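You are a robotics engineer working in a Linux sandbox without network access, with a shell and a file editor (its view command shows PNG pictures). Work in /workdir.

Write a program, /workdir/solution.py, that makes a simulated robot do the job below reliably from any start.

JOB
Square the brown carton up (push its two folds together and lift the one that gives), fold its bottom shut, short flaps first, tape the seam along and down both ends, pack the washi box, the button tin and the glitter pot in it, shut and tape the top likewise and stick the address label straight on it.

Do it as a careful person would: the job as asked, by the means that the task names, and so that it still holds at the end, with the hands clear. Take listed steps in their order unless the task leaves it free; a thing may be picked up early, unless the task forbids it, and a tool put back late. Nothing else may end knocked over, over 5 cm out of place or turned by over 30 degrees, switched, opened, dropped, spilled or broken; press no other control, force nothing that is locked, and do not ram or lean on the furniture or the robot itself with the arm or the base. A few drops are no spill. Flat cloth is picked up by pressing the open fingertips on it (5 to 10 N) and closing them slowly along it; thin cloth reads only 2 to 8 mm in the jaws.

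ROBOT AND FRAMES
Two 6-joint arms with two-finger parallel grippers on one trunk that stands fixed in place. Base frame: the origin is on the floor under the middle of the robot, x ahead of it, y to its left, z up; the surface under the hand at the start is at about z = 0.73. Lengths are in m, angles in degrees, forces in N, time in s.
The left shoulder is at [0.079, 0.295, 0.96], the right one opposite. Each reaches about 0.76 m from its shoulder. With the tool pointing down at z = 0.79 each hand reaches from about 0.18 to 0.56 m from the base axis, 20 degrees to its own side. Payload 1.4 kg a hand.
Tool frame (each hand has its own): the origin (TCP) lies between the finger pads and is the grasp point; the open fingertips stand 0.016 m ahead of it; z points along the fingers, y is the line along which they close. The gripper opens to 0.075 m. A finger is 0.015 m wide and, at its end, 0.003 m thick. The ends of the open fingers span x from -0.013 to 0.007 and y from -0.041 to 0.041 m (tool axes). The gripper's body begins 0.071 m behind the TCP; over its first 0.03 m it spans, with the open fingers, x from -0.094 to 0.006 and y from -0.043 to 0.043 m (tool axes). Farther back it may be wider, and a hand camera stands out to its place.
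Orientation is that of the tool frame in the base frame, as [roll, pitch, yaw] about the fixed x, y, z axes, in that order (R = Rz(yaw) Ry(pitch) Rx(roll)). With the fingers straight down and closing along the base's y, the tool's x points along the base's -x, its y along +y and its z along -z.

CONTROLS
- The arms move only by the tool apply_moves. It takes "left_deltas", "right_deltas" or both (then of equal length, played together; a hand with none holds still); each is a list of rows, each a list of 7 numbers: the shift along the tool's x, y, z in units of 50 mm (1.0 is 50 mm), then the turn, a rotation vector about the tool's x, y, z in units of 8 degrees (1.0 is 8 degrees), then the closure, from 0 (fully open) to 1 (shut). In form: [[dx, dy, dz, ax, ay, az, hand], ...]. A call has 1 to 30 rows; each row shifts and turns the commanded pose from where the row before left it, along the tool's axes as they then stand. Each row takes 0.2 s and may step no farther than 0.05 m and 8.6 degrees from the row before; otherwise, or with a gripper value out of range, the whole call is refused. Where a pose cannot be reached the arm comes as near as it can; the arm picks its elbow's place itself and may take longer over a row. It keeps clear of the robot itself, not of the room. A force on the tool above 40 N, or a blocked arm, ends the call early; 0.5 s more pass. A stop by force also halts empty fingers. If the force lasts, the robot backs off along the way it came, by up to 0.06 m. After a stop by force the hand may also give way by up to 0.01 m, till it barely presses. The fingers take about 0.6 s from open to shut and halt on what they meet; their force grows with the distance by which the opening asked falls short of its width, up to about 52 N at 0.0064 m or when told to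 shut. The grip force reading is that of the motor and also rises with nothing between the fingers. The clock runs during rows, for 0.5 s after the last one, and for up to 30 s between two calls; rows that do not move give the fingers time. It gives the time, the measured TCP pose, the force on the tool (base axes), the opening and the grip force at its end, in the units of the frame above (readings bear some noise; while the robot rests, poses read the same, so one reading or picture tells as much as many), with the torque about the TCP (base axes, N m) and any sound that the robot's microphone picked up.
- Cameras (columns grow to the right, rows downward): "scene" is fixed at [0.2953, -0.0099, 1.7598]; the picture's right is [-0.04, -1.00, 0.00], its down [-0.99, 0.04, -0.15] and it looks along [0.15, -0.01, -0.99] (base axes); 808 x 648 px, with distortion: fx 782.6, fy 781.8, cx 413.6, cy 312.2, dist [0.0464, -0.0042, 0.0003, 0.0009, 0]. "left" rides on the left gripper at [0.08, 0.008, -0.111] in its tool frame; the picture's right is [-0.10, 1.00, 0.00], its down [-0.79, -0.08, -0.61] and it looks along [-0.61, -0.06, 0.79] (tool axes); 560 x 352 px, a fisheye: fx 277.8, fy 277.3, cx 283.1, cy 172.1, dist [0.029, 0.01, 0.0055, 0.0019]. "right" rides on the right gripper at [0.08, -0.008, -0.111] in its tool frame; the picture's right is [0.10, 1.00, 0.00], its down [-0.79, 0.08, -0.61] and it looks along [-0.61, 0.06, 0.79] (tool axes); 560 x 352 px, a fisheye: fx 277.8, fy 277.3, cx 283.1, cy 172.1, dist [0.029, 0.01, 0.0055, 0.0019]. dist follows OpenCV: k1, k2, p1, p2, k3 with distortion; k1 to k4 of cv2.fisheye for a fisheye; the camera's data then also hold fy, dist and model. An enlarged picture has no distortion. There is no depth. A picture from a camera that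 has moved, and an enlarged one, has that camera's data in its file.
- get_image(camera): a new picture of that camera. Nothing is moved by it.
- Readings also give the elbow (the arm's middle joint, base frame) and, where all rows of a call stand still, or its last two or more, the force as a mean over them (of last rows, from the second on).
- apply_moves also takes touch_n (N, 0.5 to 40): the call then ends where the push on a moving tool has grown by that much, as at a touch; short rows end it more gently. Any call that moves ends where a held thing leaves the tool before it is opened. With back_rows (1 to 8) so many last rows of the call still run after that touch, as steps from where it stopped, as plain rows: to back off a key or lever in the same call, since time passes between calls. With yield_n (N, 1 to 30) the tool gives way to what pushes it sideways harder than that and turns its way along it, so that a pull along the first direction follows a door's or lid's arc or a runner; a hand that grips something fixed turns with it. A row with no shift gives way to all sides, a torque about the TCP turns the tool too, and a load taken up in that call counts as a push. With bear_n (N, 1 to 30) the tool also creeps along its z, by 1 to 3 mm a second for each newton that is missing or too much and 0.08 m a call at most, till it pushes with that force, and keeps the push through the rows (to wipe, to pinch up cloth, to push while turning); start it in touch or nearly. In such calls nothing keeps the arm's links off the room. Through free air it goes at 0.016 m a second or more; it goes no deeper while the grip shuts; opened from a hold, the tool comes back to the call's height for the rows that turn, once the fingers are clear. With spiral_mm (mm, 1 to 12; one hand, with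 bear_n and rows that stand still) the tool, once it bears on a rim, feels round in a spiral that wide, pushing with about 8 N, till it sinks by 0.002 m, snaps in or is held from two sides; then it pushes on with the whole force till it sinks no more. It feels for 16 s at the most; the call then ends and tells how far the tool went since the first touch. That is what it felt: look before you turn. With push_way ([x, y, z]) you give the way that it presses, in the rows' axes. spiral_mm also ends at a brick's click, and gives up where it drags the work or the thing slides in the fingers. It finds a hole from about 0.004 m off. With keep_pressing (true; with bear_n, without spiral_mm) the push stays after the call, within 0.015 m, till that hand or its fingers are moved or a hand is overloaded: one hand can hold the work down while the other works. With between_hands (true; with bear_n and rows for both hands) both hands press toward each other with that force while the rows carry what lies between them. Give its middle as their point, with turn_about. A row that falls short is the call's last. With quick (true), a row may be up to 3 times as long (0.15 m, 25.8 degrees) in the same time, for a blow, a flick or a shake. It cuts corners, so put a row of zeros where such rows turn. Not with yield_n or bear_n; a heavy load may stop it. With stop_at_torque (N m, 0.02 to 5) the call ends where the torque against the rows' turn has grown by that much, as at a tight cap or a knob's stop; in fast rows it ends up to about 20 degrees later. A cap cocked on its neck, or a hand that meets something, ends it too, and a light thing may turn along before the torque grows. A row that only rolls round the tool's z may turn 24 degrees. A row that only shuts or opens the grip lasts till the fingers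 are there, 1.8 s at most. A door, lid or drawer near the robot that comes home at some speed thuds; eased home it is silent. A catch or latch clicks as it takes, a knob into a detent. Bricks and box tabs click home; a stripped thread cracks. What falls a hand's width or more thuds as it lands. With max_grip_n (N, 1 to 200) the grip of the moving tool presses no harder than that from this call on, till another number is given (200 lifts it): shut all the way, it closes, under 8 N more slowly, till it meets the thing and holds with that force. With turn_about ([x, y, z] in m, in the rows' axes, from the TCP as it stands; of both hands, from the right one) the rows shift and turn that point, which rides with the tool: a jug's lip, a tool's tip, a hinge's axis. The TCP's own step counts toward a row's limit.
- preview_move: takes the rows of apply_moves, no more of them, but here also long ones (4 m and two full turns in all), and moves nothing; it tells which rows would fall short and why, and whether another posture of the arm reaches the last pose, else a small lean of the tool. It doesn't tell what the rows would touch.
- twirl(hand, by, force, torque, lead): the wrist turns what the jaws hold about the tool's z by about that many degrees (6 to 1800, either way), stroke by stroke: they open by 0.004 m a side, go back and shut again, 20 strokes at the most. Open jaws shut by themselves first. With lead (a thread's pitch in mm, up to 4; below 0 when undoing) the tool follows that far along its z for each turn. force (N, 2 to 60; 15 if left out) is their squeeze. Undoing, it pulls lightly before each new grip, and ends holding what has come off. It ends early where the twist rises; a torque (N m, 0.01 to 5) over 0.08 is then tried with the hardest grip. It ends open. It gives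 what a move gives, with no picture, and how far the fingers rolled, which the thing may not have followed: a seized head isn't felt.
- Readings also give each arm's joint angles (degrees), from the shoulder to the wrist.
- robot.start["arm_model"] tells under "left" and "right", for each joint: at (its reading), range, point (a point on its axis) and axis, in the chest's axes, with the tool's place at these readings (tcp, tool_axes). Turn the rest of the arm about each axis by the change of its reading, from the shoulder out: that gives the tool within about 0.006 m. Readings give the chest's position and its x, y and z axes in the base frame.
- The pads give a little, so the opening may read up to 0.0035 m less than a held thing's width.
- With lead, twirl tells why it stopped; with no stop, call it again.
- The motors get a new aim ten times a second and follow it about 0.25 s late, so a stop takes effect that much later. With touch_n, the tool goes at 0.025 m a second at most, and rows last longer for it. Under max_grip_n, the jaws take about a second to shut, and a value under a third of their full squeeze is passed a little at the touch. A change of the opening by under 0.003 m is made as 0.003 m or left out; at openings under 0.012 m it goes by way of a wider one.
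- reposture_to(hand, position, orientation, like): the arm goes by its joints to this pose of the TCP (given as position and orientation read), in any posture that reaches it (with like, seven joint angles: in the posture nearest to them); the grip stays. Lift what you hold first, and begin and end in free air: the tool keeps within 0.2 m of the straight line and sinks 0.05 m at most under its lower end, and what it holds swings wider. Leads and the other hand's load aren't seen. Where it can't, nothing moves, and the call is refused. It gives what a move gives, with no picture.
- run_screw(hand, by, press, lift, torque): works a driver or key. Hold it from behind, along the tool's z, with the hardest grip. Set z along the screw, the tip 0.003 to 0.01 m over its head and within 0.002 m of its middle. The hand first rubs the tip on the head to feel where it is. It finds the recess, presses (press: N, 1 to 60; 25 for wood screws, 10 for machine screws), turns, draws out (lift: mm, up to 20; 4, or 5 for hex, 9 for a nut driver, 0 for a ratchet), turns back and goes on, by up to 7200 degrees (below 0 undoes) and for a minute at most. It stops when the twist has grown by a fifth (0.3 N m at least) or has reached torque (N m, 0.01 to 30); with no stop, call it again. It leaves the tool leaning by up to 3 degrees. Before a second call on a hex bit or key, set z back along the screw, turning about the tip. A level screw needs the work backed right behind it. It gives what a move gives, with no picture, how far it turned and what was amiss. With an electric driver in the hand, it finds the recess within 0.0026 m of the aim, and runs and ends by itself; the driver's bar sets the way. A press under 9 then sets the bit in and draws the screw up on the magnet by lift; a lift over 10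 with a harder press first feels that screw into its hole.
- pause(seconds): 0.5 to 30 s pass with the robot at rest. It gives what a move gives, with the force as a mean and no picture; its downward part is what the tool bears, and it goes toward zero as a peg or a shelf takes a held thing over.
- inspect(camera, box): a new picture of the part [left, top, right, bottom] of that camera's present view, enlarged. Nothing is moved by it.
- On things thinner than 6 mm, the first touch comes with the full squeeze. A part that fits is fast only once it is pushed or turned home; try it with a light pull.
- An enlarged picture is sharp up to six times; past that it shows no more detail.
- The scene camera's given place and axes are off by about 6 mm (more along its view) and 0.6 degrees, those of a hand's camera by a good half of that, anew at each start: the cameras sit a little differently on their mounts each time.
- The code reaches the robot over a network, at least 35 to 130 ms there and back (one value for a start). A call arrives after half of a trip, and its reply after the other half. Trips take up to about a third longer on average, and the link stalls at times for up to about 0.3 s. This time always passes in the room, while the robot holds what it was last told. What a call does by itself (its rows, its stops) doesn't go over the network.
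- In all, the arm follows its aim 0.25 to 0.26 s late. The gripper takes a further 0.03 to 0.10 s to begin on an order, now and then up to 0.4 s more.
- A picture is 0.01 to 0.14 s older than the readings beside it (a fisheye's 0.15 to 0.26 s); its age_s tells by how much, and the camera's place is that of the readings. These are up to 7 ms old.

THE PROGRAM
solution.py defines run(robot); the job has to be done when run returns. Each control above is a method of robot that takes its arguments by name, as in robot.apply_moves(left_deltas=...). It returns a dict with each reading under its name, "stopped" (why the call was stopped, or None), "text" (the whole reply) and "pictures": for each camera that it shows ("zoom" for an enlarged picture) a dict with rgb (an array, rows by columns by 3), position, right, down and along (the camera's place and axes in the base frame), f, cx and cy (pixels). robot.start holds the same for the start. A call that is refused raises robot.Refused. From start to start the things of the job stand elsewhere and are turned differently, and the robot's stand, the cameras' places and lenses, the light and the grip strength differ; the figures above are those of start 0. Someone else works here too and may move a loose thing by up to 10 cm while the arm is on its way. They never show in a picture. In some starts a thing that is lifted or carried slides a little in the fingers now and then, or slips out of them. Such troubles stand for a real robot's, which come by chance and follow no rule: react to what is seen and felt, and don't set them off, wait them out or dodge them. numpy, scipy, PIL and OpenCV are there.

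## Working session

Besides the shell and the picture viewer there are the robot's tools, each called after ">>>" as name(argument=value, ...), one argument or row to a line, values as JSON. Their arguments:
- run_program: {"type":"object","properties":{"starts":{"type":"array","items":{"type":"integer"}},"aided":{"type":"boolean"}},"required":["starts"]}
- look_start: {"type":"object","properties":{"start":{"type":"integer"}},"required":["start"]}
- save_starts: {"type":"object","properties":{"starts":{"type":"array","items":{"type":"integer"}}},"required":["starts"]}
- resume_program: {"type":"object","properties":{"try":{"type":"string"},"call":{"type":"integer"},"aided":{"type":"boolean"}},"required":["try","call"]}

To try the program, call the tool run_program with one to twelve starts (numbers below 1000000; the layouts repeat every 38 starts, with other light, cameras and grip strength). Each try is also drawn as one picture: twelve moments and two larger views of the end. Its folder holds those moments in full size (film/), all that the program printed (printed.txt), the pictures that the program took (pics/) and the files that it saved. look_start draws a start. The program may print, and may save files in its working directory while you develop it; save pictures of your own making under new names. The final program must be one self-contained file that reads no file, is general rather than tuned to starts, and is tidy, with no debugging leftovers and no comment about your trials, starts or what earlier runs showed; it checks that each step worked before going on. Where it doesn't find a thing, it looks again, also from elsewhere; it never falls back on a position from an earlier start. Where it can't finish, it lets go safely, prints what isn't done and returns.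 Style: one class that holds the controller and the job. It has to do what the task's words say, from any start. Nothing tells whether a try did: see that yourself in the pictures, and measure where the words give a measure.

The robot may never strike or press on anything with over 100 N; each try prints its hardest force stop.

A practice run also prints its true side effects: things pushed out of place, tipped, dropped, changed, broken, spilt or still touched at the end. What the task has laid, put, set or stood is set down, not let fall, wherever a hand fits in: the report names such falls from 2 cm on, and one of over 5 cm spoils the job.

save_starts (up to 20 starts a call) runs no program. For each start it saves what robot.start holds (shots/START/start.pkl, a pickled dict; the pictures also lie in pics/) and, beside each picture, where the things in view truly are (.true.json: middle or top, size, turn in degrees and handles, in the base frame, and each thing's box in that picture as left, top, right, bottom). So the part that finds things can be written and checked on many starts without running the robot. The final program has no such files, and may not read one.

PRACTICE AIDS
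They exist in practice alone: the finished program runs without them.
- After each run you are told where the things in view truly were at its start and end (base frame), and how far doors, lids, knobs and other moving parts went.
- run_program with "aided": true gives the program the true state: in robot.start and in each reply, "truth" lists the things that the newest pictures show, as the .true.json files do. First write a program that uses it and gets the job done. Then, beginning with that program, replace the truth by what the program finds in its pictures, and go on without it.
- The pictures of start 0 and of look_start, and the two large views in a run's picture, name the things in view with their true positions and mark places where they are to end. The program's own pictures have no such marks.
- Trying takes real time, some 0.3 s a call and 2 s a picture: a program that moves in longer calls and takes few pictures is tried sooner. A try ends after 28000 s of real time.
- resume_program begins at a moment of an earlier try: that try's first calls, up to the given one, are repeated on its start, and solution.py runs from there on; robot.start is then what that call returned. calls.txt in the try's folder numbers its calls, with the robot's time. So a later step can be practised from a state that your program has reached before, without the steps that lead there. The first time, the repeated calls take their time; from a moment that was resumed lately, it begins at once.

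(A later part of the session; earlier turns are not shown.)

View /workdir/shots/23/pics/000_scene.png

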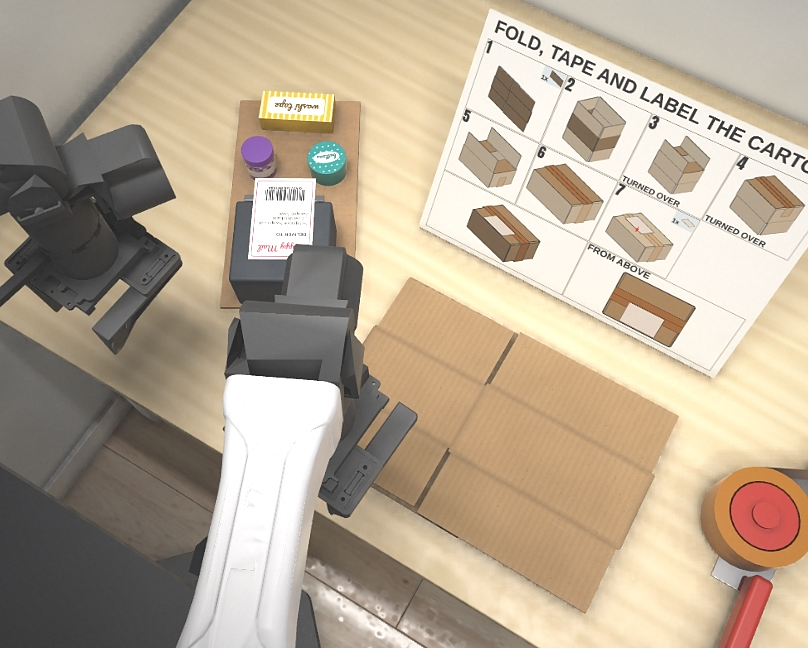

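```bash
cd /workdir && ls && wc -l src/* && cat dev/mk2.sh && cat tmp/full.py
```

```text
__pycache__
data
dev
pics
runs
shots
solution.py
src
src_ctx16
src_ctx17
src_ctx18
src_ctx19a
src_ctx9
start0
tmp
   219 src/10_geo.py
    70 src/15_vis.py
   300 src/16_fit.py
   151 src/20_ctl.py
   133 src/30_see.py
   346 src/40_carton.py
   194 src/50_tape.py
   222 src/60_pack.py
   147 src/70_label.py
   152 src/80_job.py
  1934 total
#!/bin/bash
cd /workdir; cat src/[1-8]*.py dev/wrap.py - > solution.py; python3 dev/dry2.py
def run(robot):
    b=Dev(robot);b.go(*b.onward('prepare'))
```

```bash
cd /workdir && cat src/10_geo.py src/15_vis.py src/16_fit.py src/20_ctl.py
```

```text
"""Squares up, closes, packs, tapes and labels a carton with two arms."""
from collections import namedtuple
from itertools import product

import cv2
import numpy as np
from scipy import ndimage, optimize
from scipy.spatial.transform import Rotation

X, Y, Z = np.eye(3)
DOWN = np.diag([-1.0, 1.0, -1.0])
HANDS = ('left', 'right')
SIDE = {'left': 1, 'right': -1}
BASE = {hand: np.array([0.06, 0.3 * SIDE[hand], 0.96]) for hand in HANDS}
OPEN, SHUT = 0.0, 1.0
JOINT_RANGE = np.array([[-148, 173], [-88, 118], [2, 175], [-88, 88], [2, 178], [-118, 118]])
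STIFFNESS = np.array([300, 300, 300, 25, 14, 12])
FINGERTIP, SPAN = 0.016, 0.075

TABLE = 0.73
HALF_LENGTH, HALF_WIDTH, WALL, FLAP, CARD = 0.1134, 0.0833, 0.096, 0.08, 0.0035
HEADING = 15
ROLLER, ROLLER_RADIUS = np.array([0.231, -0.034, 0.0]), 0.012
GUN_GRIP, GUN_MIDDLE, GUN_WEIGHT = np.array([0.035, 0.0, -0.007]), np.array([0.11, 0.012, 0.0]), 4.9
MAT, FLOOR = TABLE + 0.006, TABLE + 0.008
GOODS = {'washi box': (0.1, 0.046, 0.028), 'button tin': (0.052, 0.052, 0.032), 'glitter pot': (0.042, 0.042, 0.05)}
SLOTS = {'washi box': (-0.032, -0.032, 0), 'button tin': (-0.028, 0.064, -20), 'glitter pot': (0.03, -0.006, 0)}
PUSH_DEPTH, FORK = 0.014, 0.04
HANDLE_WIDTH, HANDLE_END = 0.022, 0.065
LABEL_HEIGHT, LABEL_OFFSET = TABLE + 0.081, 0.036
LABEL = 0.076, 0.114, 0
GUN_ROLL, ROLL_RADIUS = np.array([0.126, 0.027, 0.0]), 0.0535
# How the tape gun may rest: its roll and pitch, and the height of its handle.
STANCES = {'flat': (0, 0, 0.029), 'flipped': (180, -3, 0.022), 'on its nose': (90, -7, 0.018), 'on its roll': (-90, -20, 0.032)}
GUN_OUTLINE = np.array([ROLLER] + [(x, y, z) for z in (-0.03, 0.03) for x, y in (
    (-0.062, 0), (0.1, 0.078), (0.15, 0.078), (0.245, -0.03), (0.235, -0.047))])
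GUN_PLATE = np.array([(x, y, -0.027) for x, y in ((0.048, -0.015), (0.048, 0.04), (0.155, 0.044), (0.241, -0.027), (0.232, -0.037))])
FINGERS = np.array([(x, side * y, z) for side in (1, -1) for x, y, z in (
    (0.007, 0.003, 0.016), (-0.006, 0.003, 0.016), (0.01, 0.009, -0.015), (0.012, 0.016, -0.05), (-0.066, 0.008, -0.05))])
LYING, UPENDED, UPRIGHT = TABLE, TABLE + 0.177, TABLE + 0.097


def unit(vector):
    return np.asarray(vector, float) / np.linalg.norm(vector)


def sin(degrees):
    return np.sin(np.radians(degrees))


def cos(degrees):
    return np.cos(np.radians(degrees))


def wrap(degrees, period=360):
    return (degrees + period / 2) % period - period / 2


def flat(vector):
    return vector * np.array([1, 1, 0])


def bearing(vector):
    return np.degrees(np.arctan2(vector[1], vector[0]))


def turn(axis, degrees):
    x, y, z = unit(axis)
    cross = np.array([[0, -z, y], [z, 0, -x], [-y, x, 0]])
    return np.eye(3) + sin(degrees) * cross + (1 - cos(degrees)) * cross @ cross


def turn_vector(axes):
    return Rotation.from_matrix(axes).as_rotvec(degrees=True)


def axes_from(z, x):
    z = unit(z)
    x = unit(x - z * (x @ z))
    return np.column_stack([x, np.cross(z, x), z])


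def tip(point, axes):
    """The tool pose that puts the fingertips at a point."""
    return np.asarray(point, float) - FINGERTIP * axes[:, 2], axes


def leaning(hand, sideways, forward, yaw=0):
    """Tool axes with the fingers down, tilted toward the other hand and away from the robot."""
    return turn(Z, yaw) @ turn(X, -SIDE[hand] * sideways) @ turn(Y, -forward) @ DOWN


def slanting(hand, slope, forward, yaw):
    """Tool axes with the fingers sloping down toward the other hand, closing level, the camera on top."""
    return turn(Z, yaw) @ turn(Y, -forward) @ turn(X, -SIDE[hand] * (90 - slope)) @ turn(Z, -90 * -SIDE[hand]) @ DOWN


def joints(hand, position, axes):
    """Joint angles for a tool pose, and the arm's stretch (over 1: out of reach)."""
    mirror = -SIDE[hand]
    wrist = position - axes @ [0.044, 0, 0.1664] - BASE[hand]
    heading = bearing(wrist)
    local = turn(Z, -heading) @ axes
    pitch, yaw = np.arctan2(-local[2, 2], local[0, 2]), np.arcsin(np.clip(local[1, 2], -1, 1))
    out = np.hypot(*wrist[:2]) - 0.02 - 0.074 * np.cos(pitch)
    up = wrist[2] + 0.074 * np.sin(pitch)
    upper, fore, span = 0.264, 0.25224, np.hypot(out, up)
    shoulder = np.arctan2(out, up) - np.arccos(np.clip((upper**2 + span**2 - fore**2) / (2 * upper * span), -1, 1))
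    elbow = np.pi + 0.24018 - np.arccos(np.clip((upper**2 + fore**2 - span**2) / (2 * upper * fore), -1, 1))
    back = np.array([np.sin(pitch), 0, np.cos(pitch)]) @ local
    roll = np.arctan2(back[1], -back[0])
    rest = np.degrees([shoulder, elbow, pitch - shoulder - elbow + np.pi / 2, np.pi / 2 - mirror * yaw, mirror * roll])
    return np.r_[mirror * heading, rest], span / (upper + fore)


def tool_pose(hand, angles):
    """The tool pose for joint angles."""
    mirror = -SIDE[hand]
    heading, shoulder, elbow, bend, yaw, roll = angles
    forearm = shoulder + elbow - 13.761
    arm = turn(Z, mirror * heading)
    link = arm @ turn(Y, shoulder + elbow + bend - 90)
    axes = link @ turn(Z, mirror * (90 - yaw)) @ axes_from(X, -Z) @ turn(Z, mirror * roll)
    wrist = arm @ (0.02 * X + 0.264 * turn(Y, shoulder) @ Z + 0.25224 * turn(Y, forearm) @ Z) + 0.074 * link @ X
    return wrist + BASE[hand] + axes @ [0.044, 0, 0.1664], axes


def margin(hand, position, axes):
    """How far a pose lies inside the arm's reach, in about degrees."""
    angles, stretch = joints(hand, position, axes)
    return min((angles - JOINT_RANGE[:, 0]).min(), (JOINT_RANGE[:, 1] - angles).min(), (1 - stretch) * 500)


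def pressing(hand, point, roll):
    """The steepest pose in which the fingertips reach down on a point."""
    poses = [tip(point, leaning(hand, 0, lean, bearing(point - BASE[hand])) @ turn(Z, roll)) for lean in range(10, 66, 5)]
    return next((pose for pose in poses if min(margin(hand, pose[0] + up * Z, pose[1]) for up in (-0.01, 0.04)) > 5), poses[-1])


NUDGES = [turn(axis, by) for axis in (X, Y, Z, X + Y, X - Y, X + Z, X - Z, Y + Z, Y - Z) for by in (2, -2)]


def eased(hand, position, axes, pivot):
    """The pose, tilted about a point of the tool as far as is needed to reach it, or else one near it."""
    point = position + axes @ pivot
    for _ in range(30):
        if margin(hand, point - axes @ pivot, axes) >= 2:
            break
        axes = max((nudge @ axes for nudge in NUDGES), key=lambda a: margin(hand, point - a @ pivot, a))
    position = point - axes @ pivot
    if margin(hand, position, axes) > 0:
        return position, axes
    return tool_pose(hand, np.clip(joints(hand, position, axes)[0], JOINT_RANGE[:, 0] + [2, 2, 22, 2, 2, 2], JOINT_RANGE[:, 1] - 2))


def pushing(hand, position, axes, forces):
    """The aim at which the soft arm, at this pose, exerts the forces, each given with its point on the tool."""
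    angles = joints(hand, position, axes)[0]
    poses = [tool_pose(hand, angles + step) for step in np.vstack([np.zeros(6), np.eye(6)])]
    torque = np.zeros(6)
    for point, force in forces:
        places = np.array([p + a @ point for p, a in poses])
        torque += np.degrees(places[1:] - places[0]) @ force
    if not torque.any():
        return position, axes
    return tool_pose(hand, np.clip(angles + np.degrees(torque / STIFFNESS), *(JOINT_RANGE + [1, -1]).T))


# An upright box: the middle of its top, its turn, and its length, width and height.
Block = namedtuple('Block', 'top yaw size')

# The resting tape gun: the middle of its handle, its turn, and its stance.
Gun = namedtuple('Gun', 'handle yaw stance')

# How the label is pinched: from how far round its side, with what slope across and tilt along it, and the camera's side.
Pinch = namedtuple('Pinch', 'hand side slope tilt flip')

# The open hand as balls in the tool's axes: x, y, z and radius. The first eight are the fingers.
HAND_BALLS = np.array([(x, side * y, z, radius) for x, y, z, radius in (
    (-0.003, 0.038, 0.012, 0.007), (0, 0.038, -0.02, 0.008), (-0.025, 0.038, -0.012, 0.008), (-0.05, 0.038, -0.036, 0.008),
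    (-0.08, 0.036, -0.064, 0.01), (-0.08, 0.03, -0.088, 0.016), (-0.008, 0.03, -0.088, 0.016), (-0.044, 0.01, -0.125, 0.04),
    (-0.044, 0.01, -0.17, 0.04), (0.04, 0, -0.122, 0.01), (0.088, 0.005, -0.12, 0.02)) for side in (1, -1)])


def distance(points, block):
    local = (points - block.top) @ turn(Z, block.yaw)
    local[..., :2] = abs(local[..., :2]) - np.array(block.size[:2]) / 2
    return np.linalg.norm(np.maximum(local, 0), axis=-1)


def balls(position, axes, closure=OPEN):
    centres = HAND_BALLS[:, :3].copy()
    centres[:8, 1] *= 1 - 0.9 * closure
    return position + centres @ axes.T


def swept(hand, start, end, count):
    """Poses on the way between two sets of joint angles, raised at the shoulder where the hand would dip."""
    way = np.linspace(start, end, count + 1)
    lowest = np.array([balls(*tool_pose(hand, angles))[:, 2].min() for angles in way])
    way[:, 1] -= 150 * np.maximum(np.linspace(lowest[0], lowest[-1], count + 1) - lowest, 0)
    return [tool_pose(hand, angles) for angles in way[1:]]


def gap(pose, other):
    """The least gap between two hands."""
    apart = np.linalg.norm(balls(*pose)[:, None] - balls(*other), axis=-1)
    return (apart - HAND_BALLS[:, 3] - HAND_BALLS[:, 3:]).min()


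def clearance(position, axes, blocks, closure=OPEN):
    """The least gap between the hand and the blocks or the mat."""
    points, radii = balls(position, axes, closure), HAND_BALLS[:, 3]
    return min((points[:, 2] - MAT - radii)[6:].min(), *((distance(points, block) - radii).min() for block in blocks))


PARKED = {hand: tip(BASE[hand] + 0.08 * Z + radius * turn(Z, heading) @ X, leaning(hand, 0, 35, heading))
          for hand, heading, radius in (('left', -3, 0.22), ('right', -100, 0.3))}
CARRYING_HOLD, TAPING_HOLD = turn(Y, -25) @ DOWN, turn(Y, -20) @ turn(Z, 180) @ DOWN


def project(camera, points):
    way = np.asarray(points, float) - camera['position']
    x, y, z = (way @ camera[axis] for axis in ('right', 'down', 'along'))
    k, z = camera.get('dist'), np.maximum(z, 0.01)
    if camera.get('model') == 'fisheye':
        radius = np.hypot(x, y) + 1e-9
        angle = np.arctan2(radius, z)
        scale = angle * np.polyval([*k[::-1], 1], angle**2) / radius
    else:
        square = (x * x + y * y) / z**2
        scale = (1 if k is None else 1 + k[0] * square + k[1] * square**2) / z
    return np.stack([camera['cx'] + camera['f'] * scale * x, camera['cy'] + camera.get('fy', camera['f']) * scale * y], axis=-1)


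def sample(camera, image, points):
    """The values of an image where a grid of points shows in it, NaN outside of it."""
    pixels = project(camera, points).astype(np.float32)
    return cv2.remap(image, pixels[..., 0], pixels[..., 1], cv2.INTER_LINEAR, borderValue=(np.nan,) * 3)


def grid(xs, ys, z):
    return np.stack(np.broadcast_arrays(xs[:, None], ys[None], z), axis=-1)


def tints(rgb):
    """For each pixel, the logarithms of red over green, of green over blue, and of green."""
    red, green, blue = cv2.split(np.log(cv2.GaussianBlur(rgb.astype(np.float32), (0, 0), 0.8) + 4))
    return cv2.merge([red - green, green - blue, green])


def table_tint(camera):
    seen = sample(camera, tints(camera['rgb']), grid(np.arange(0.37, 0.72, 0.005), np.arange(-0.7, 0.42, 0.005), TABLE))
    seen = seen[seen[..., 2] > np.nanpercentile(seen[..., 2], 90) - 0.6]
    tint = np.median(seen, axis=0)
    for _ in range(8):
        tint = np.median(seen[np.linalg.norm(seen[:, :2] - tint[:2], axis=1) < 0.08], axis=0)
    return tint


def steps(profile, width):
    """For each place of a profile, the mean of the values after it less that of the ones before."""
    return ndimage.correlate1d(profile, np.repeat([-1, 1], width) / width, mode='nearest')


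def wood_end(camera, edge):
    """How far to the left a picture shows the table."""
    ys = np.arange(0.2, 0.7, 0.004)
    seen = sample(camera, camera['tints'], grid(np.arange(edge, edge + 0.4, 0.004), ys, TABLE))
    wood = (abs(seen[..., 0] + seen[..., 1]) < 0.09) & (seen[..., 2] > -0.5)
    return ys[wood.sum(axis=0) > 10].max(initial=0)


def find_room(camera, left_view):
    """The table's front edge, and the wall and the standing leaflet as blocks."""
    xs, ys = np.arange(0.1, 1.0, 0.004), np.arange(-0.5, 0.7, 0.004)
    seen = sample(camera, camera['tints'], grid(xs, ys, TABLE))
    warmth, light = seen[..., 0] + seen[..., 1], seen[..., 2]
    rise = np.nan_to_num(steps(light.T, 3).T.clip(-0.2, 0.2) * (ndimage.shift(warmth, (-3, 0), order=0) > -0.1))
    edge = xs[np.argmax(rise[:, ys < 0.4].sum(axis=1) * (xs > 0.16) * (xs < 0.42))]
    wall = max(0.41, wood_end(camera, edge), wood_end(left_view, edge) - 0.025)
    white = (warmth < -0.15) & (light > -0.45) & (abs(xs - edge - 0.475) < 0.155)[:, None] & (ys < wall - 0.25)
    parts, _ = ndimage.label(ndimage.binary_opening(white, np.ones((3, 3))))
    rows, columns = np.nonzero(parts == np.argmax(np.bincount(parts.ravel())[1:]) + 1)
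    hull = cv2.approxPolyDP(cv2.convexHull(np.float32([xs[rows], ys[columns]]).T.copy()), 0.008, True)[:, 0]
    left, right = max(zip(hull, np.roll(hull, -1, axis=0)), key=lambda ends: ends[0][1] - ends[1][1])
    yaw = np.degrees(np.arctan2(right[0] - left[0], left[1] - right[1]))
    leaflet = Block(np.r_[left, TABLE + 0.28] + turn(Z, yaw) @ [0.12, -0.21, 0], yaw, (0.22, 0.42, 0.28))
    return edge, Block(np.array([0.5, wall + 0.06, 1.5]), 0, (1.5, 0.2, 1)), leaflet


CORNERS = np.array([(x, y, z) for x in (1, -1) for y in (1, -1) for z in (1, -1)])
CIRCLE = np.array([(cos(angle), sin(angle), 0) for angle in range(0, 360, 20)])


def cuboid(top, yaw, size):
    return top + ((CORNERS - Z) * size / 2) @ turn(Z, yaw).T


def cylinder(top, radius, height):
    return np.vstack([top + radius * CIRCLE, top + radius * CIRCLE - height * Z])


def panels(eye, centre, axes, shear, upper=(0, 0, 0, 0), lower=0):
    """The carton's walls and flaps in the order in which they cover each other, seen from a point above.

    upper gives the angles of the left, right, near and far flap at one end, lower that of all at the other."""
    across, end = np.array([sin(shear), -cos(shear), 0]), np.array([cos(shear), sin(shear), 0])
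    out, half = np.array([end, -end, -X, X]), np.array([0.08 * across, 0.08 * across, 0.11 * Y, 0.11 * Y])
    middle = half[::-1] * [[1], [-1], [-1], [1]] + CARD / 2 * out
    boards = [(middle, half, np.tile(WALL / 2 * Z, (4, 1)), CARD / 2 * out)]
    for up, fold in ((Z, np.c_[list(upper)]), (-Z, lower)):
        reach = FLAP / 2 * (cos(fold) * up - sin(fold) * out)
        boards.append((middle + np.outer([0.046, 0.046, 0.049, 0.049], up) + reach, 0.98 * half, reach,
                       CARD / 2 * (cos(fold) * out + sin(fold) * up)))
    boards = np.vstack(np.swapaxes(boards, 1, 2)) @ axes.T
    boards = boards[np.argsort(boards[:, 0] @ ((eye - centre) * [1, 1, 5]))]
    return centre + boards[:, :1] + CORNERS @ boards[:, 1:]


def shrunk(camera, factor):
    return dict(camera, tints=cv2.resize(camera['tints'], None, fx=1 / factor, fy=1 / factor, interpolation=cv2.INTER_AREA),
< truncated lines 323-478 >
...umber) for number, gain in enumerate(gains, 1))

    values = climb(score, [climb(score, starts, strides)], np.array(strides) / 3)
    return values, score(values) / (np.count_nonzero(render(camera, model(*values))) + 50)


def fit_thing(camera, name, near, reach, inside=False):
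    """One of the goods as a block, or None where the picture does not show it within reach of a point.

    Print and glare leave holes in its colour, which are filled. Inside the dark carton less of it needs to show."""
    def model(x, y, yaw=0):
        top = np.array([x, y, near[2]])
        return [cylinder(top, size[0] / 2, size[2]) if rounded else cuboid(top, yaw, size)]

    size, seen = GOODS[name], hues(camera)
    rounded = size[0] == size[1]
    if inside and not rounded:
        seen[name] = np.maximum(seen[name], seen['glare'])
    radius = int(0.4 * size[1] * camera['f'] / np.linalg.norm(camera['position'] - near))
    filled = cv2.morphologyEx(seen[name], cv2.MORPH_CLOSE, cv2.getStructuringElement(cv2.MORPH_ELLIPSE, (2 * radius + 1,) * 2))
    for outline in cv2.findContours(np.uint8((filled > 0) * (not inside)), cv2.RETR_EXTERNAL, cv2.CHAIN_APPROX_SIMPLE)[0]:
        filled = np.maximum(filled, cv2.fillConvexPoly(-np.ones_like(filled), cv2.convexHull(outline), 0.7))
    gain = np.max([filled, 0.45 * seen['white'] - 0.55, seen['hidden']], axis=0)
    spot = spots(camera, filled, size[0], near - size[2] / 2 * Z, reach)[0]
    starts = [(*spot[:2], yaw)[:3 - rounded] for yaw in range(-90, 90, 15)]
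    (x, y, *yaw), share = fit_solids(camera, [gain], model, starts, (0.008, 0.008, 10)[:3 - rounded])
    coloured = np.vdot(seen[name] > 0, render(camera, model(x, y, *yaw)).astype(float)) > 80
    return Block(np.array([x, y, near[2]]), sum(yaw), size) if share > (-0.4 if inside else 0.3) and coloured else None


def feeder_parts(middle, yaw):
    """The mat, the feeder and the label on it as blocks, given the middle of the label."""
    return [Block(np.r_[middle[:2], z] + ahead * turn(Z, yaw) @ Y, yaw, size) for ahead, z, size in (
        (-0.072, MAT, (0.17, 0.32, 0)), (0.026, LABEL_HEIGHT, (0.12, 0.118, 0.075)), (0, LABEL_HEIGHT, LABEL))]


def fit_feeder(camera, near):
    """Middle and yaw of the label on its feeder, or None."""
    def model(x, y, yaw):
        return [cuboid(*part) for part in feeder_parts((x, y), yaw)]

    seen, scale = hues(camera), camera['f'] / np.linalg.norm(camera['position'] - near)
    beside_dark = ndimage.maximum_filter(ndimage.minimum_filter(seen['dark'], int(0.008 * scale)), int(0.11 * scale))
    places = near, *spots(camera, np.minimum(seen['white'], beside_dark), 0.09, near, 0.27)
    (x, y, yaw), share = fit_solids(camera, [0.5 * seen['brown'], seen['dark'], 1.5 * seen['white']], model,
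                                    [(x, y, yaw) for x, y, _ in places for yaw in range(-180, 180, 12)], (0.01, 0.01, 6))
    white = np.vdot(seen['white'], render(camera, model(x, y, yaw)) == 3) / (LABEL[0] * LABEL[1] * scale**2)
    return (np.array([x, y, LABEL_HEIGHT]), yaw) if share > 0.33 and white > 0.2 else None


def fit_label(camera, places, yaw):
    """Middle and yaw of the label on the carton, or None. It is sought round the places where it should be."""
    seen, height = hues(camera), places[0][2]
    starts = [(*(place + shift)[:2], yaw + by) for place in places for shift in (0, *0.02 * CIRCLE[::3]) for by in (-12, 0, 12)]
    (x, y, yaw), share = fit_solids(camera, [np.maximum(seen['white'], seen['hidden'])],
                                    lambda x, y, yaw: [cuboid([x, y, height], yaw, LABEL)], starts, (0.006, 0.006, 5))
    middle = np.array([x, y, height])
    return (middle, yaw) if share > 0.25 and np.linalg.norm(places - middle, axis=1).min() < 0.05 else None


def gun_at(x, y, yaw, stance='flat'):
    return Gun(np.array([x, y, TABLE + STANCES[stance][2]]), wrap(yaw), stance)


def gun_axes(gun):
    return turn(Z, gun.yaw) @ turn(Y, STANCES[gun.stance][1]) @ turn(X, STANCES[gun.stance][0])


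def gun_point(gun, point):
    return gun.handle + gun_axes(gun) @ point


def gun_parts(gun, eye):
    """The space round the gun's handle, its roller, roll, hub and handle, and the plate where it faces the eye."""
    axes = gun_axes(gun)
    side = np.sign((eye - gun.handle) @ axes[:, 2])
    parts = [cuboid(0.017 * Z, 0, (0.15, 0.06, 0.034)), cylinder(ROLLER + 0.024 * Z, ROLLER_RADIUS, 0.048),
             cylinder(GUN_ROLL + 0.024 * Z, ROLL_RADIUS, 0.048), cylinder(GUN_ROLL + 0.024 * side * Z, 0.037, 0),
             cuboid(0.017 * Z, 0, (0.125, HANDLE_WIDTH, 0.034)), GUN_PLATE]
    return [gun.handle + part @ axes.T for part in parts[:5 + (side < 0)]]


def fit_gun(camera, expected):
    """The resting tape gun, or None. It is sought where it is expected and wherever its colours show."""
    def fit(stance):
        starts = [(*(expected.handle + shift)[:2], expected.yaw + by) for shift in (0, *0.02 * CIRCLE[::3]) for by in (-8, 0, 8)]
        anchors = (GUN_ROLL + 0.035 * Y, 0 * Y) if stance == 'flipped' else (GUN_ROLL, GUN_ROLL + 0.03 * X)
        starts += [(*(spot - gun_axes(gun_at(0, 0, yaw, stance)) @ anchor)[:2], yaw)
                   for spot, anchor, yaw in product(coloured, anchors, range(0, 360, 8))]
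        values, share = fit_solids(camera, gains, lambda *trial: gun_parts(gun_at(*trial, stance), camera['position']), starts, (0.01, 0.01, 5))
        image = render(camera, gun_parts(gun_at(*values, stance), camera['position']))
        roll, handle = (np.count_nonzero((image == number) & (gains[number - 1] > 0)) > 60 for number in (3, 5))
        unmoved = stance == expected.stance and np.linalg.norm(values[:2] - expected.handle[:2]) < 0.03
        shown = handle and (roll or unmoved and np.count_nonzero(image == 3) < 200)
        return shown * share * np.count_nonzero(image), *values, stance

    seen = hues(camera)
    coloured = spots(camera, np.maximum(seen['orange'], seen['red']), 0.08, expected.handle + 0.02 * Z, 0.5)
    orange, red = (np.maximum(seen[hue], seen['hidden']) for hue in ('orange', 'red'))
    gains = [-0.5 * np.maximum(red, 0), 0.2 * np.maximum(orange, seen['grey']), 0.7 * np.maximum(orange, red - 1),
             0.5 * np.maximum(red, orange - 1), red, 0.3 * seen['grey'] - 0.1]
    score, *values = max(map(fit, STANCES))
    return gun_at(*values) if score > 400 else None


def fit_fingers(camera, position, axes):
    """The shift, across the line of sight, from where the shut fingers are read to be to where they show."""
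    across = np.array([camera['right'], camera['down']])
    window = render(camera, [position + FINGERTIP * axes[:, 2] + 0.035 * CIRCLE[:, :2] @ across])
    starts = grid(*[np.arange(-0.024, 0.025, 0.008)] * 2, 0).reshape(-1, 3)[:, :2]
    return fit_solids(camera, [hues(camera)['grey'] * window], lambda *shift: [position + FINGERS @ axes.T + shift @ across],
                      starts, (0.004, 0.004))[0] @ across


class Packer:
    """Drives both arms through the job. A move that is stopped raises InterruptedError,
    and a step that cannot be finished RuntimeError."""

    def __init__(self, robot):
        self.robot = robot
        self.now = robot.start
        self.aim = {hand: self.pose(hand) for hand in HANDS}
        self.closure = {hand: OPEN for hand in HANDS}
        self.goal = dict(self.aim)
        self.sag = {hand: (np.zeros(3), np.eye(3)) for hand in HANDS}
        self.push = {hand: np.zeros(3) for hand in HANDS}
        self.pivot = {hand: FINGERTIP * Z for hand in HANDS}
        self.load = {hand: (np.zeros(3), np.zeros(3)) for hand in HANDS}
        self.adrift = set()
        self.hold = self.gun_home = self.laid_label = None
        self.label_pressed = False
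        self.things, self.wood, self.taken_from = {}, {}, {}
        self.eye_error = np.zeros(3)
        self.track = self.steer = 0

    # Moving

    def pose(self, hand):
        axes = Rotation.from_euler('xyz', self.now[hand + '_orientation'], degrees=True).as_matrix()
        return np.array(self.now[hand + '_position'], float), axes

    def tip_of(self, hand):
        position, axes = self.pose(hand)
        return position + axes @ self.pivot[hand]

    def reaching(self, hand, point, axes):
        """The pose that puts the hand's working point at a point."""
        return point - axes @ self.pivot[hand], axes

    def play(self, poses, **limits):
        count = max(map(len, poses.values()), default=0)
        for first in range(0, count, 30):
            deltas = {}
            for hand, way in poses.items():
                rows = deltas[hand + '_deltas'] = []
                for position, axes in way[first:first + 30]:
                    at, facing = self.aim[hand]
                    rows.append([*(facing.T @ (position - at) / 0.05).tolist(),
                                 *(turn_vector(facing.T @ axes) / 8).tolist(), float(self.closure[hand])])
                    self.aim[hand] = position, axes
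            self.now = self.robot.apply_moves(**deltas, **limits)
            shortfalls = [text for key, text in self.now.items() if ' hand out' in key]
            self.adrift.update(HANDS if shortfalls or self.now['stopped'] else ())
            if self.now['stopped'] or any(count > 1 or 'short by 0.0 m' not in text for text in shortfalls):
                for hand in poses:
                    self.aim[hand] = self.goal[hand] = self.pose(hand)
                raise InterruptedError(self.now['stopped'] or 'a pose was out of reach')

    def move(self, step=0.03, degrees=7, **ways):
        """Takes each named hand straight through a pose or a list of poses, in step with the other.

        A pose may carry a third item, the force with which the hand pushes from there on."""
        ways = {hand: way if isinstance(way, list) else [way] for hand, way in ways.items()}
        poses = {hand: [self.aim[hand]] for hand in ways}
        for index in range(max(map(len, ways.values()), default=0)):
            legs = {}
            for hand, way in ways.items():
                position, axes, *push = way[min(index, len(way) - 1)]
                self.push[hand] = push[0] if push else self.push[hand]
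                self.goal[hand] = position, axes = eased(hand, position, axes, self.pivot[hand])
                droop, twist = self.sag[hand]
                position, axes = eased(hand, position + droop, twist @ axes, self.pivot[hand])
                position, axes = pushing(hand, position, axes, [(self.pivot[hand], self.push[hand]), self.load[hand]])
                at, facing = poses[hand][-1]
                legs[hand] = at, facing, position - at, turn_vector(facing.T @ axes)
            count = max(1, *(int(np.ceil(max(np.linalg.norm(shift) / step, np.linalg.norm(roll) / degrees) - 1e-6))
                             for _, _, shift, roll in legs.values()))
            for hand, (at, facing, shift, roll) in legs.items():
                poses[hand] += [(at + part * shift, facing @ Rotation.from_rotvec(part * roll, degrees=True).as_matrix())
                                for part in np.arange(1, count + 1) / count]
        self.play({hand: way[1:] for hand, way in poses.items()})

    def swing(self, **goals):
        """Takes each named hand to a pose by its joints, through free air."""
        ends = {}
        for hand, goal in goals.items():
            self.sag[hand], self.push[hand] = (np.zeros(3), np.eye(3)), np.zeros(3)
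            self.goal[hand] = eased(hand, *goal[:2], self.pivot[hand])
            end = pushing(hand, *self.goal[hand], [self.load[hand]])
            ends[hand] = np.clip(joints(hand, *self.aim[hand])[0], *JOINT_RANGE.T), joints(hand, *end)[0]
        for count in range(1, 200):
            poses = {hand: [self.aim[hand]] + swept(hand, *ends[hand], count) for hand in ends}
            if all(np.linalg.norm(p[0] - q[0]) < 0.045 and np.linalg.norm(turn_vector(p[1].T @ q[1])) < 8.3
                   for way in poses.values() for p, q in zip(way, way[1:])):
                break
        self.play({hand: way[1:] for hand, way in poses.items()})

    def shift(self, step=0.03, **shifts):
        self.move(step, **{hand: (self.goal[hand][0] + by, self.goal[hand][1]) for hand, by in shifts.items()})

    def lift(self, height, *hands):
        """Ends the hands' push and raises them."""
        self.push.update({hand: np.zeros(3) for hand in hands})
        self.shift(**{hand: height * Z for hand in hands})

    def lag(self, hand):
        """How far the working point is off its goal."""
        position, axes = self.goal[hand]
        return self.tip_of(hand) - position - axes @ self.pivot[hand]

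    def trim(self, *hands):
        """Measures how far the soft arms hang off their goal in free air, and allows for it from here on."""
        for hand in hands:
            (position, axes), (wanted, facing), (droop, twist) = self.pose(hand), self.goal[hand], self.sag[hand]
            self.sag[hand] = droop + 0.8 * (wanted - position), twist @ Rotation.from_rotvec(
                0.8 * turn_vector(facing @ axes.T), degrees=True).as_matrix()
        self.move(**{hand: self.goal[hand] for hand in hands})

    def urge(self, *hands):
        """Has the hands push harder, so that they make up their lag against something springy."""
        self.move(0.008, **{hand: (*self.goal[hand], self.push[hand] - 280 * self.lag(hand).clip(-0.018, 0.018)) for hand in hands})

    def grip(self, force=200, **closures):
        """Works the fingers. Where that is stopped, they do not stay closed on anything."""
        wider = {hand: min(closure, self.closure[hand]) for hand, closure in closures.items()}
        self.closure.update(closures)
        try:
            self.play({hand: [self.aim[hand]] for hand in closures}, max_grip_n=force)
        except InterruptedError:
            self.closure.update(wider)
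            self.play({hand: [self.aim[hand]] for hand in closures})
            raise

    def wait(self, seconds):
        self.now = self.robot.pause(seconds=seconds)

    def park(self, *hands):
        """Takes the hands up and aside, out of the scene camera's view."""
        away = {hand: PARKED[hand] for hand in hands or HANDS if not self.parked(hand)}
        if away:
            self.swing(**away)
        for hand in sorted(self.adrift.intersection(hands or HANDS)):
            self.realign(hand)

    def parked(self, hand):
        return np.linalg.norm(self.goal[hand][0] - PARKED[hand][0]) < 0.001

    def realign(self, hand):
        """Gives a parked hand its pose outright: after a stop it is only roughly known where it aims."""
        self.aim[hand] = position, axes = PARKED[hand]
        self.adrift.remove(hand)
        self.now = self.robot.reposture_to(hand=hand, position=position.tolist(), like=list(self.now[hand + '_joint angles']),
                                           orientation=Rotation.from_matrix(axes).as_euler('xyz', degrees=True).tolist())
```

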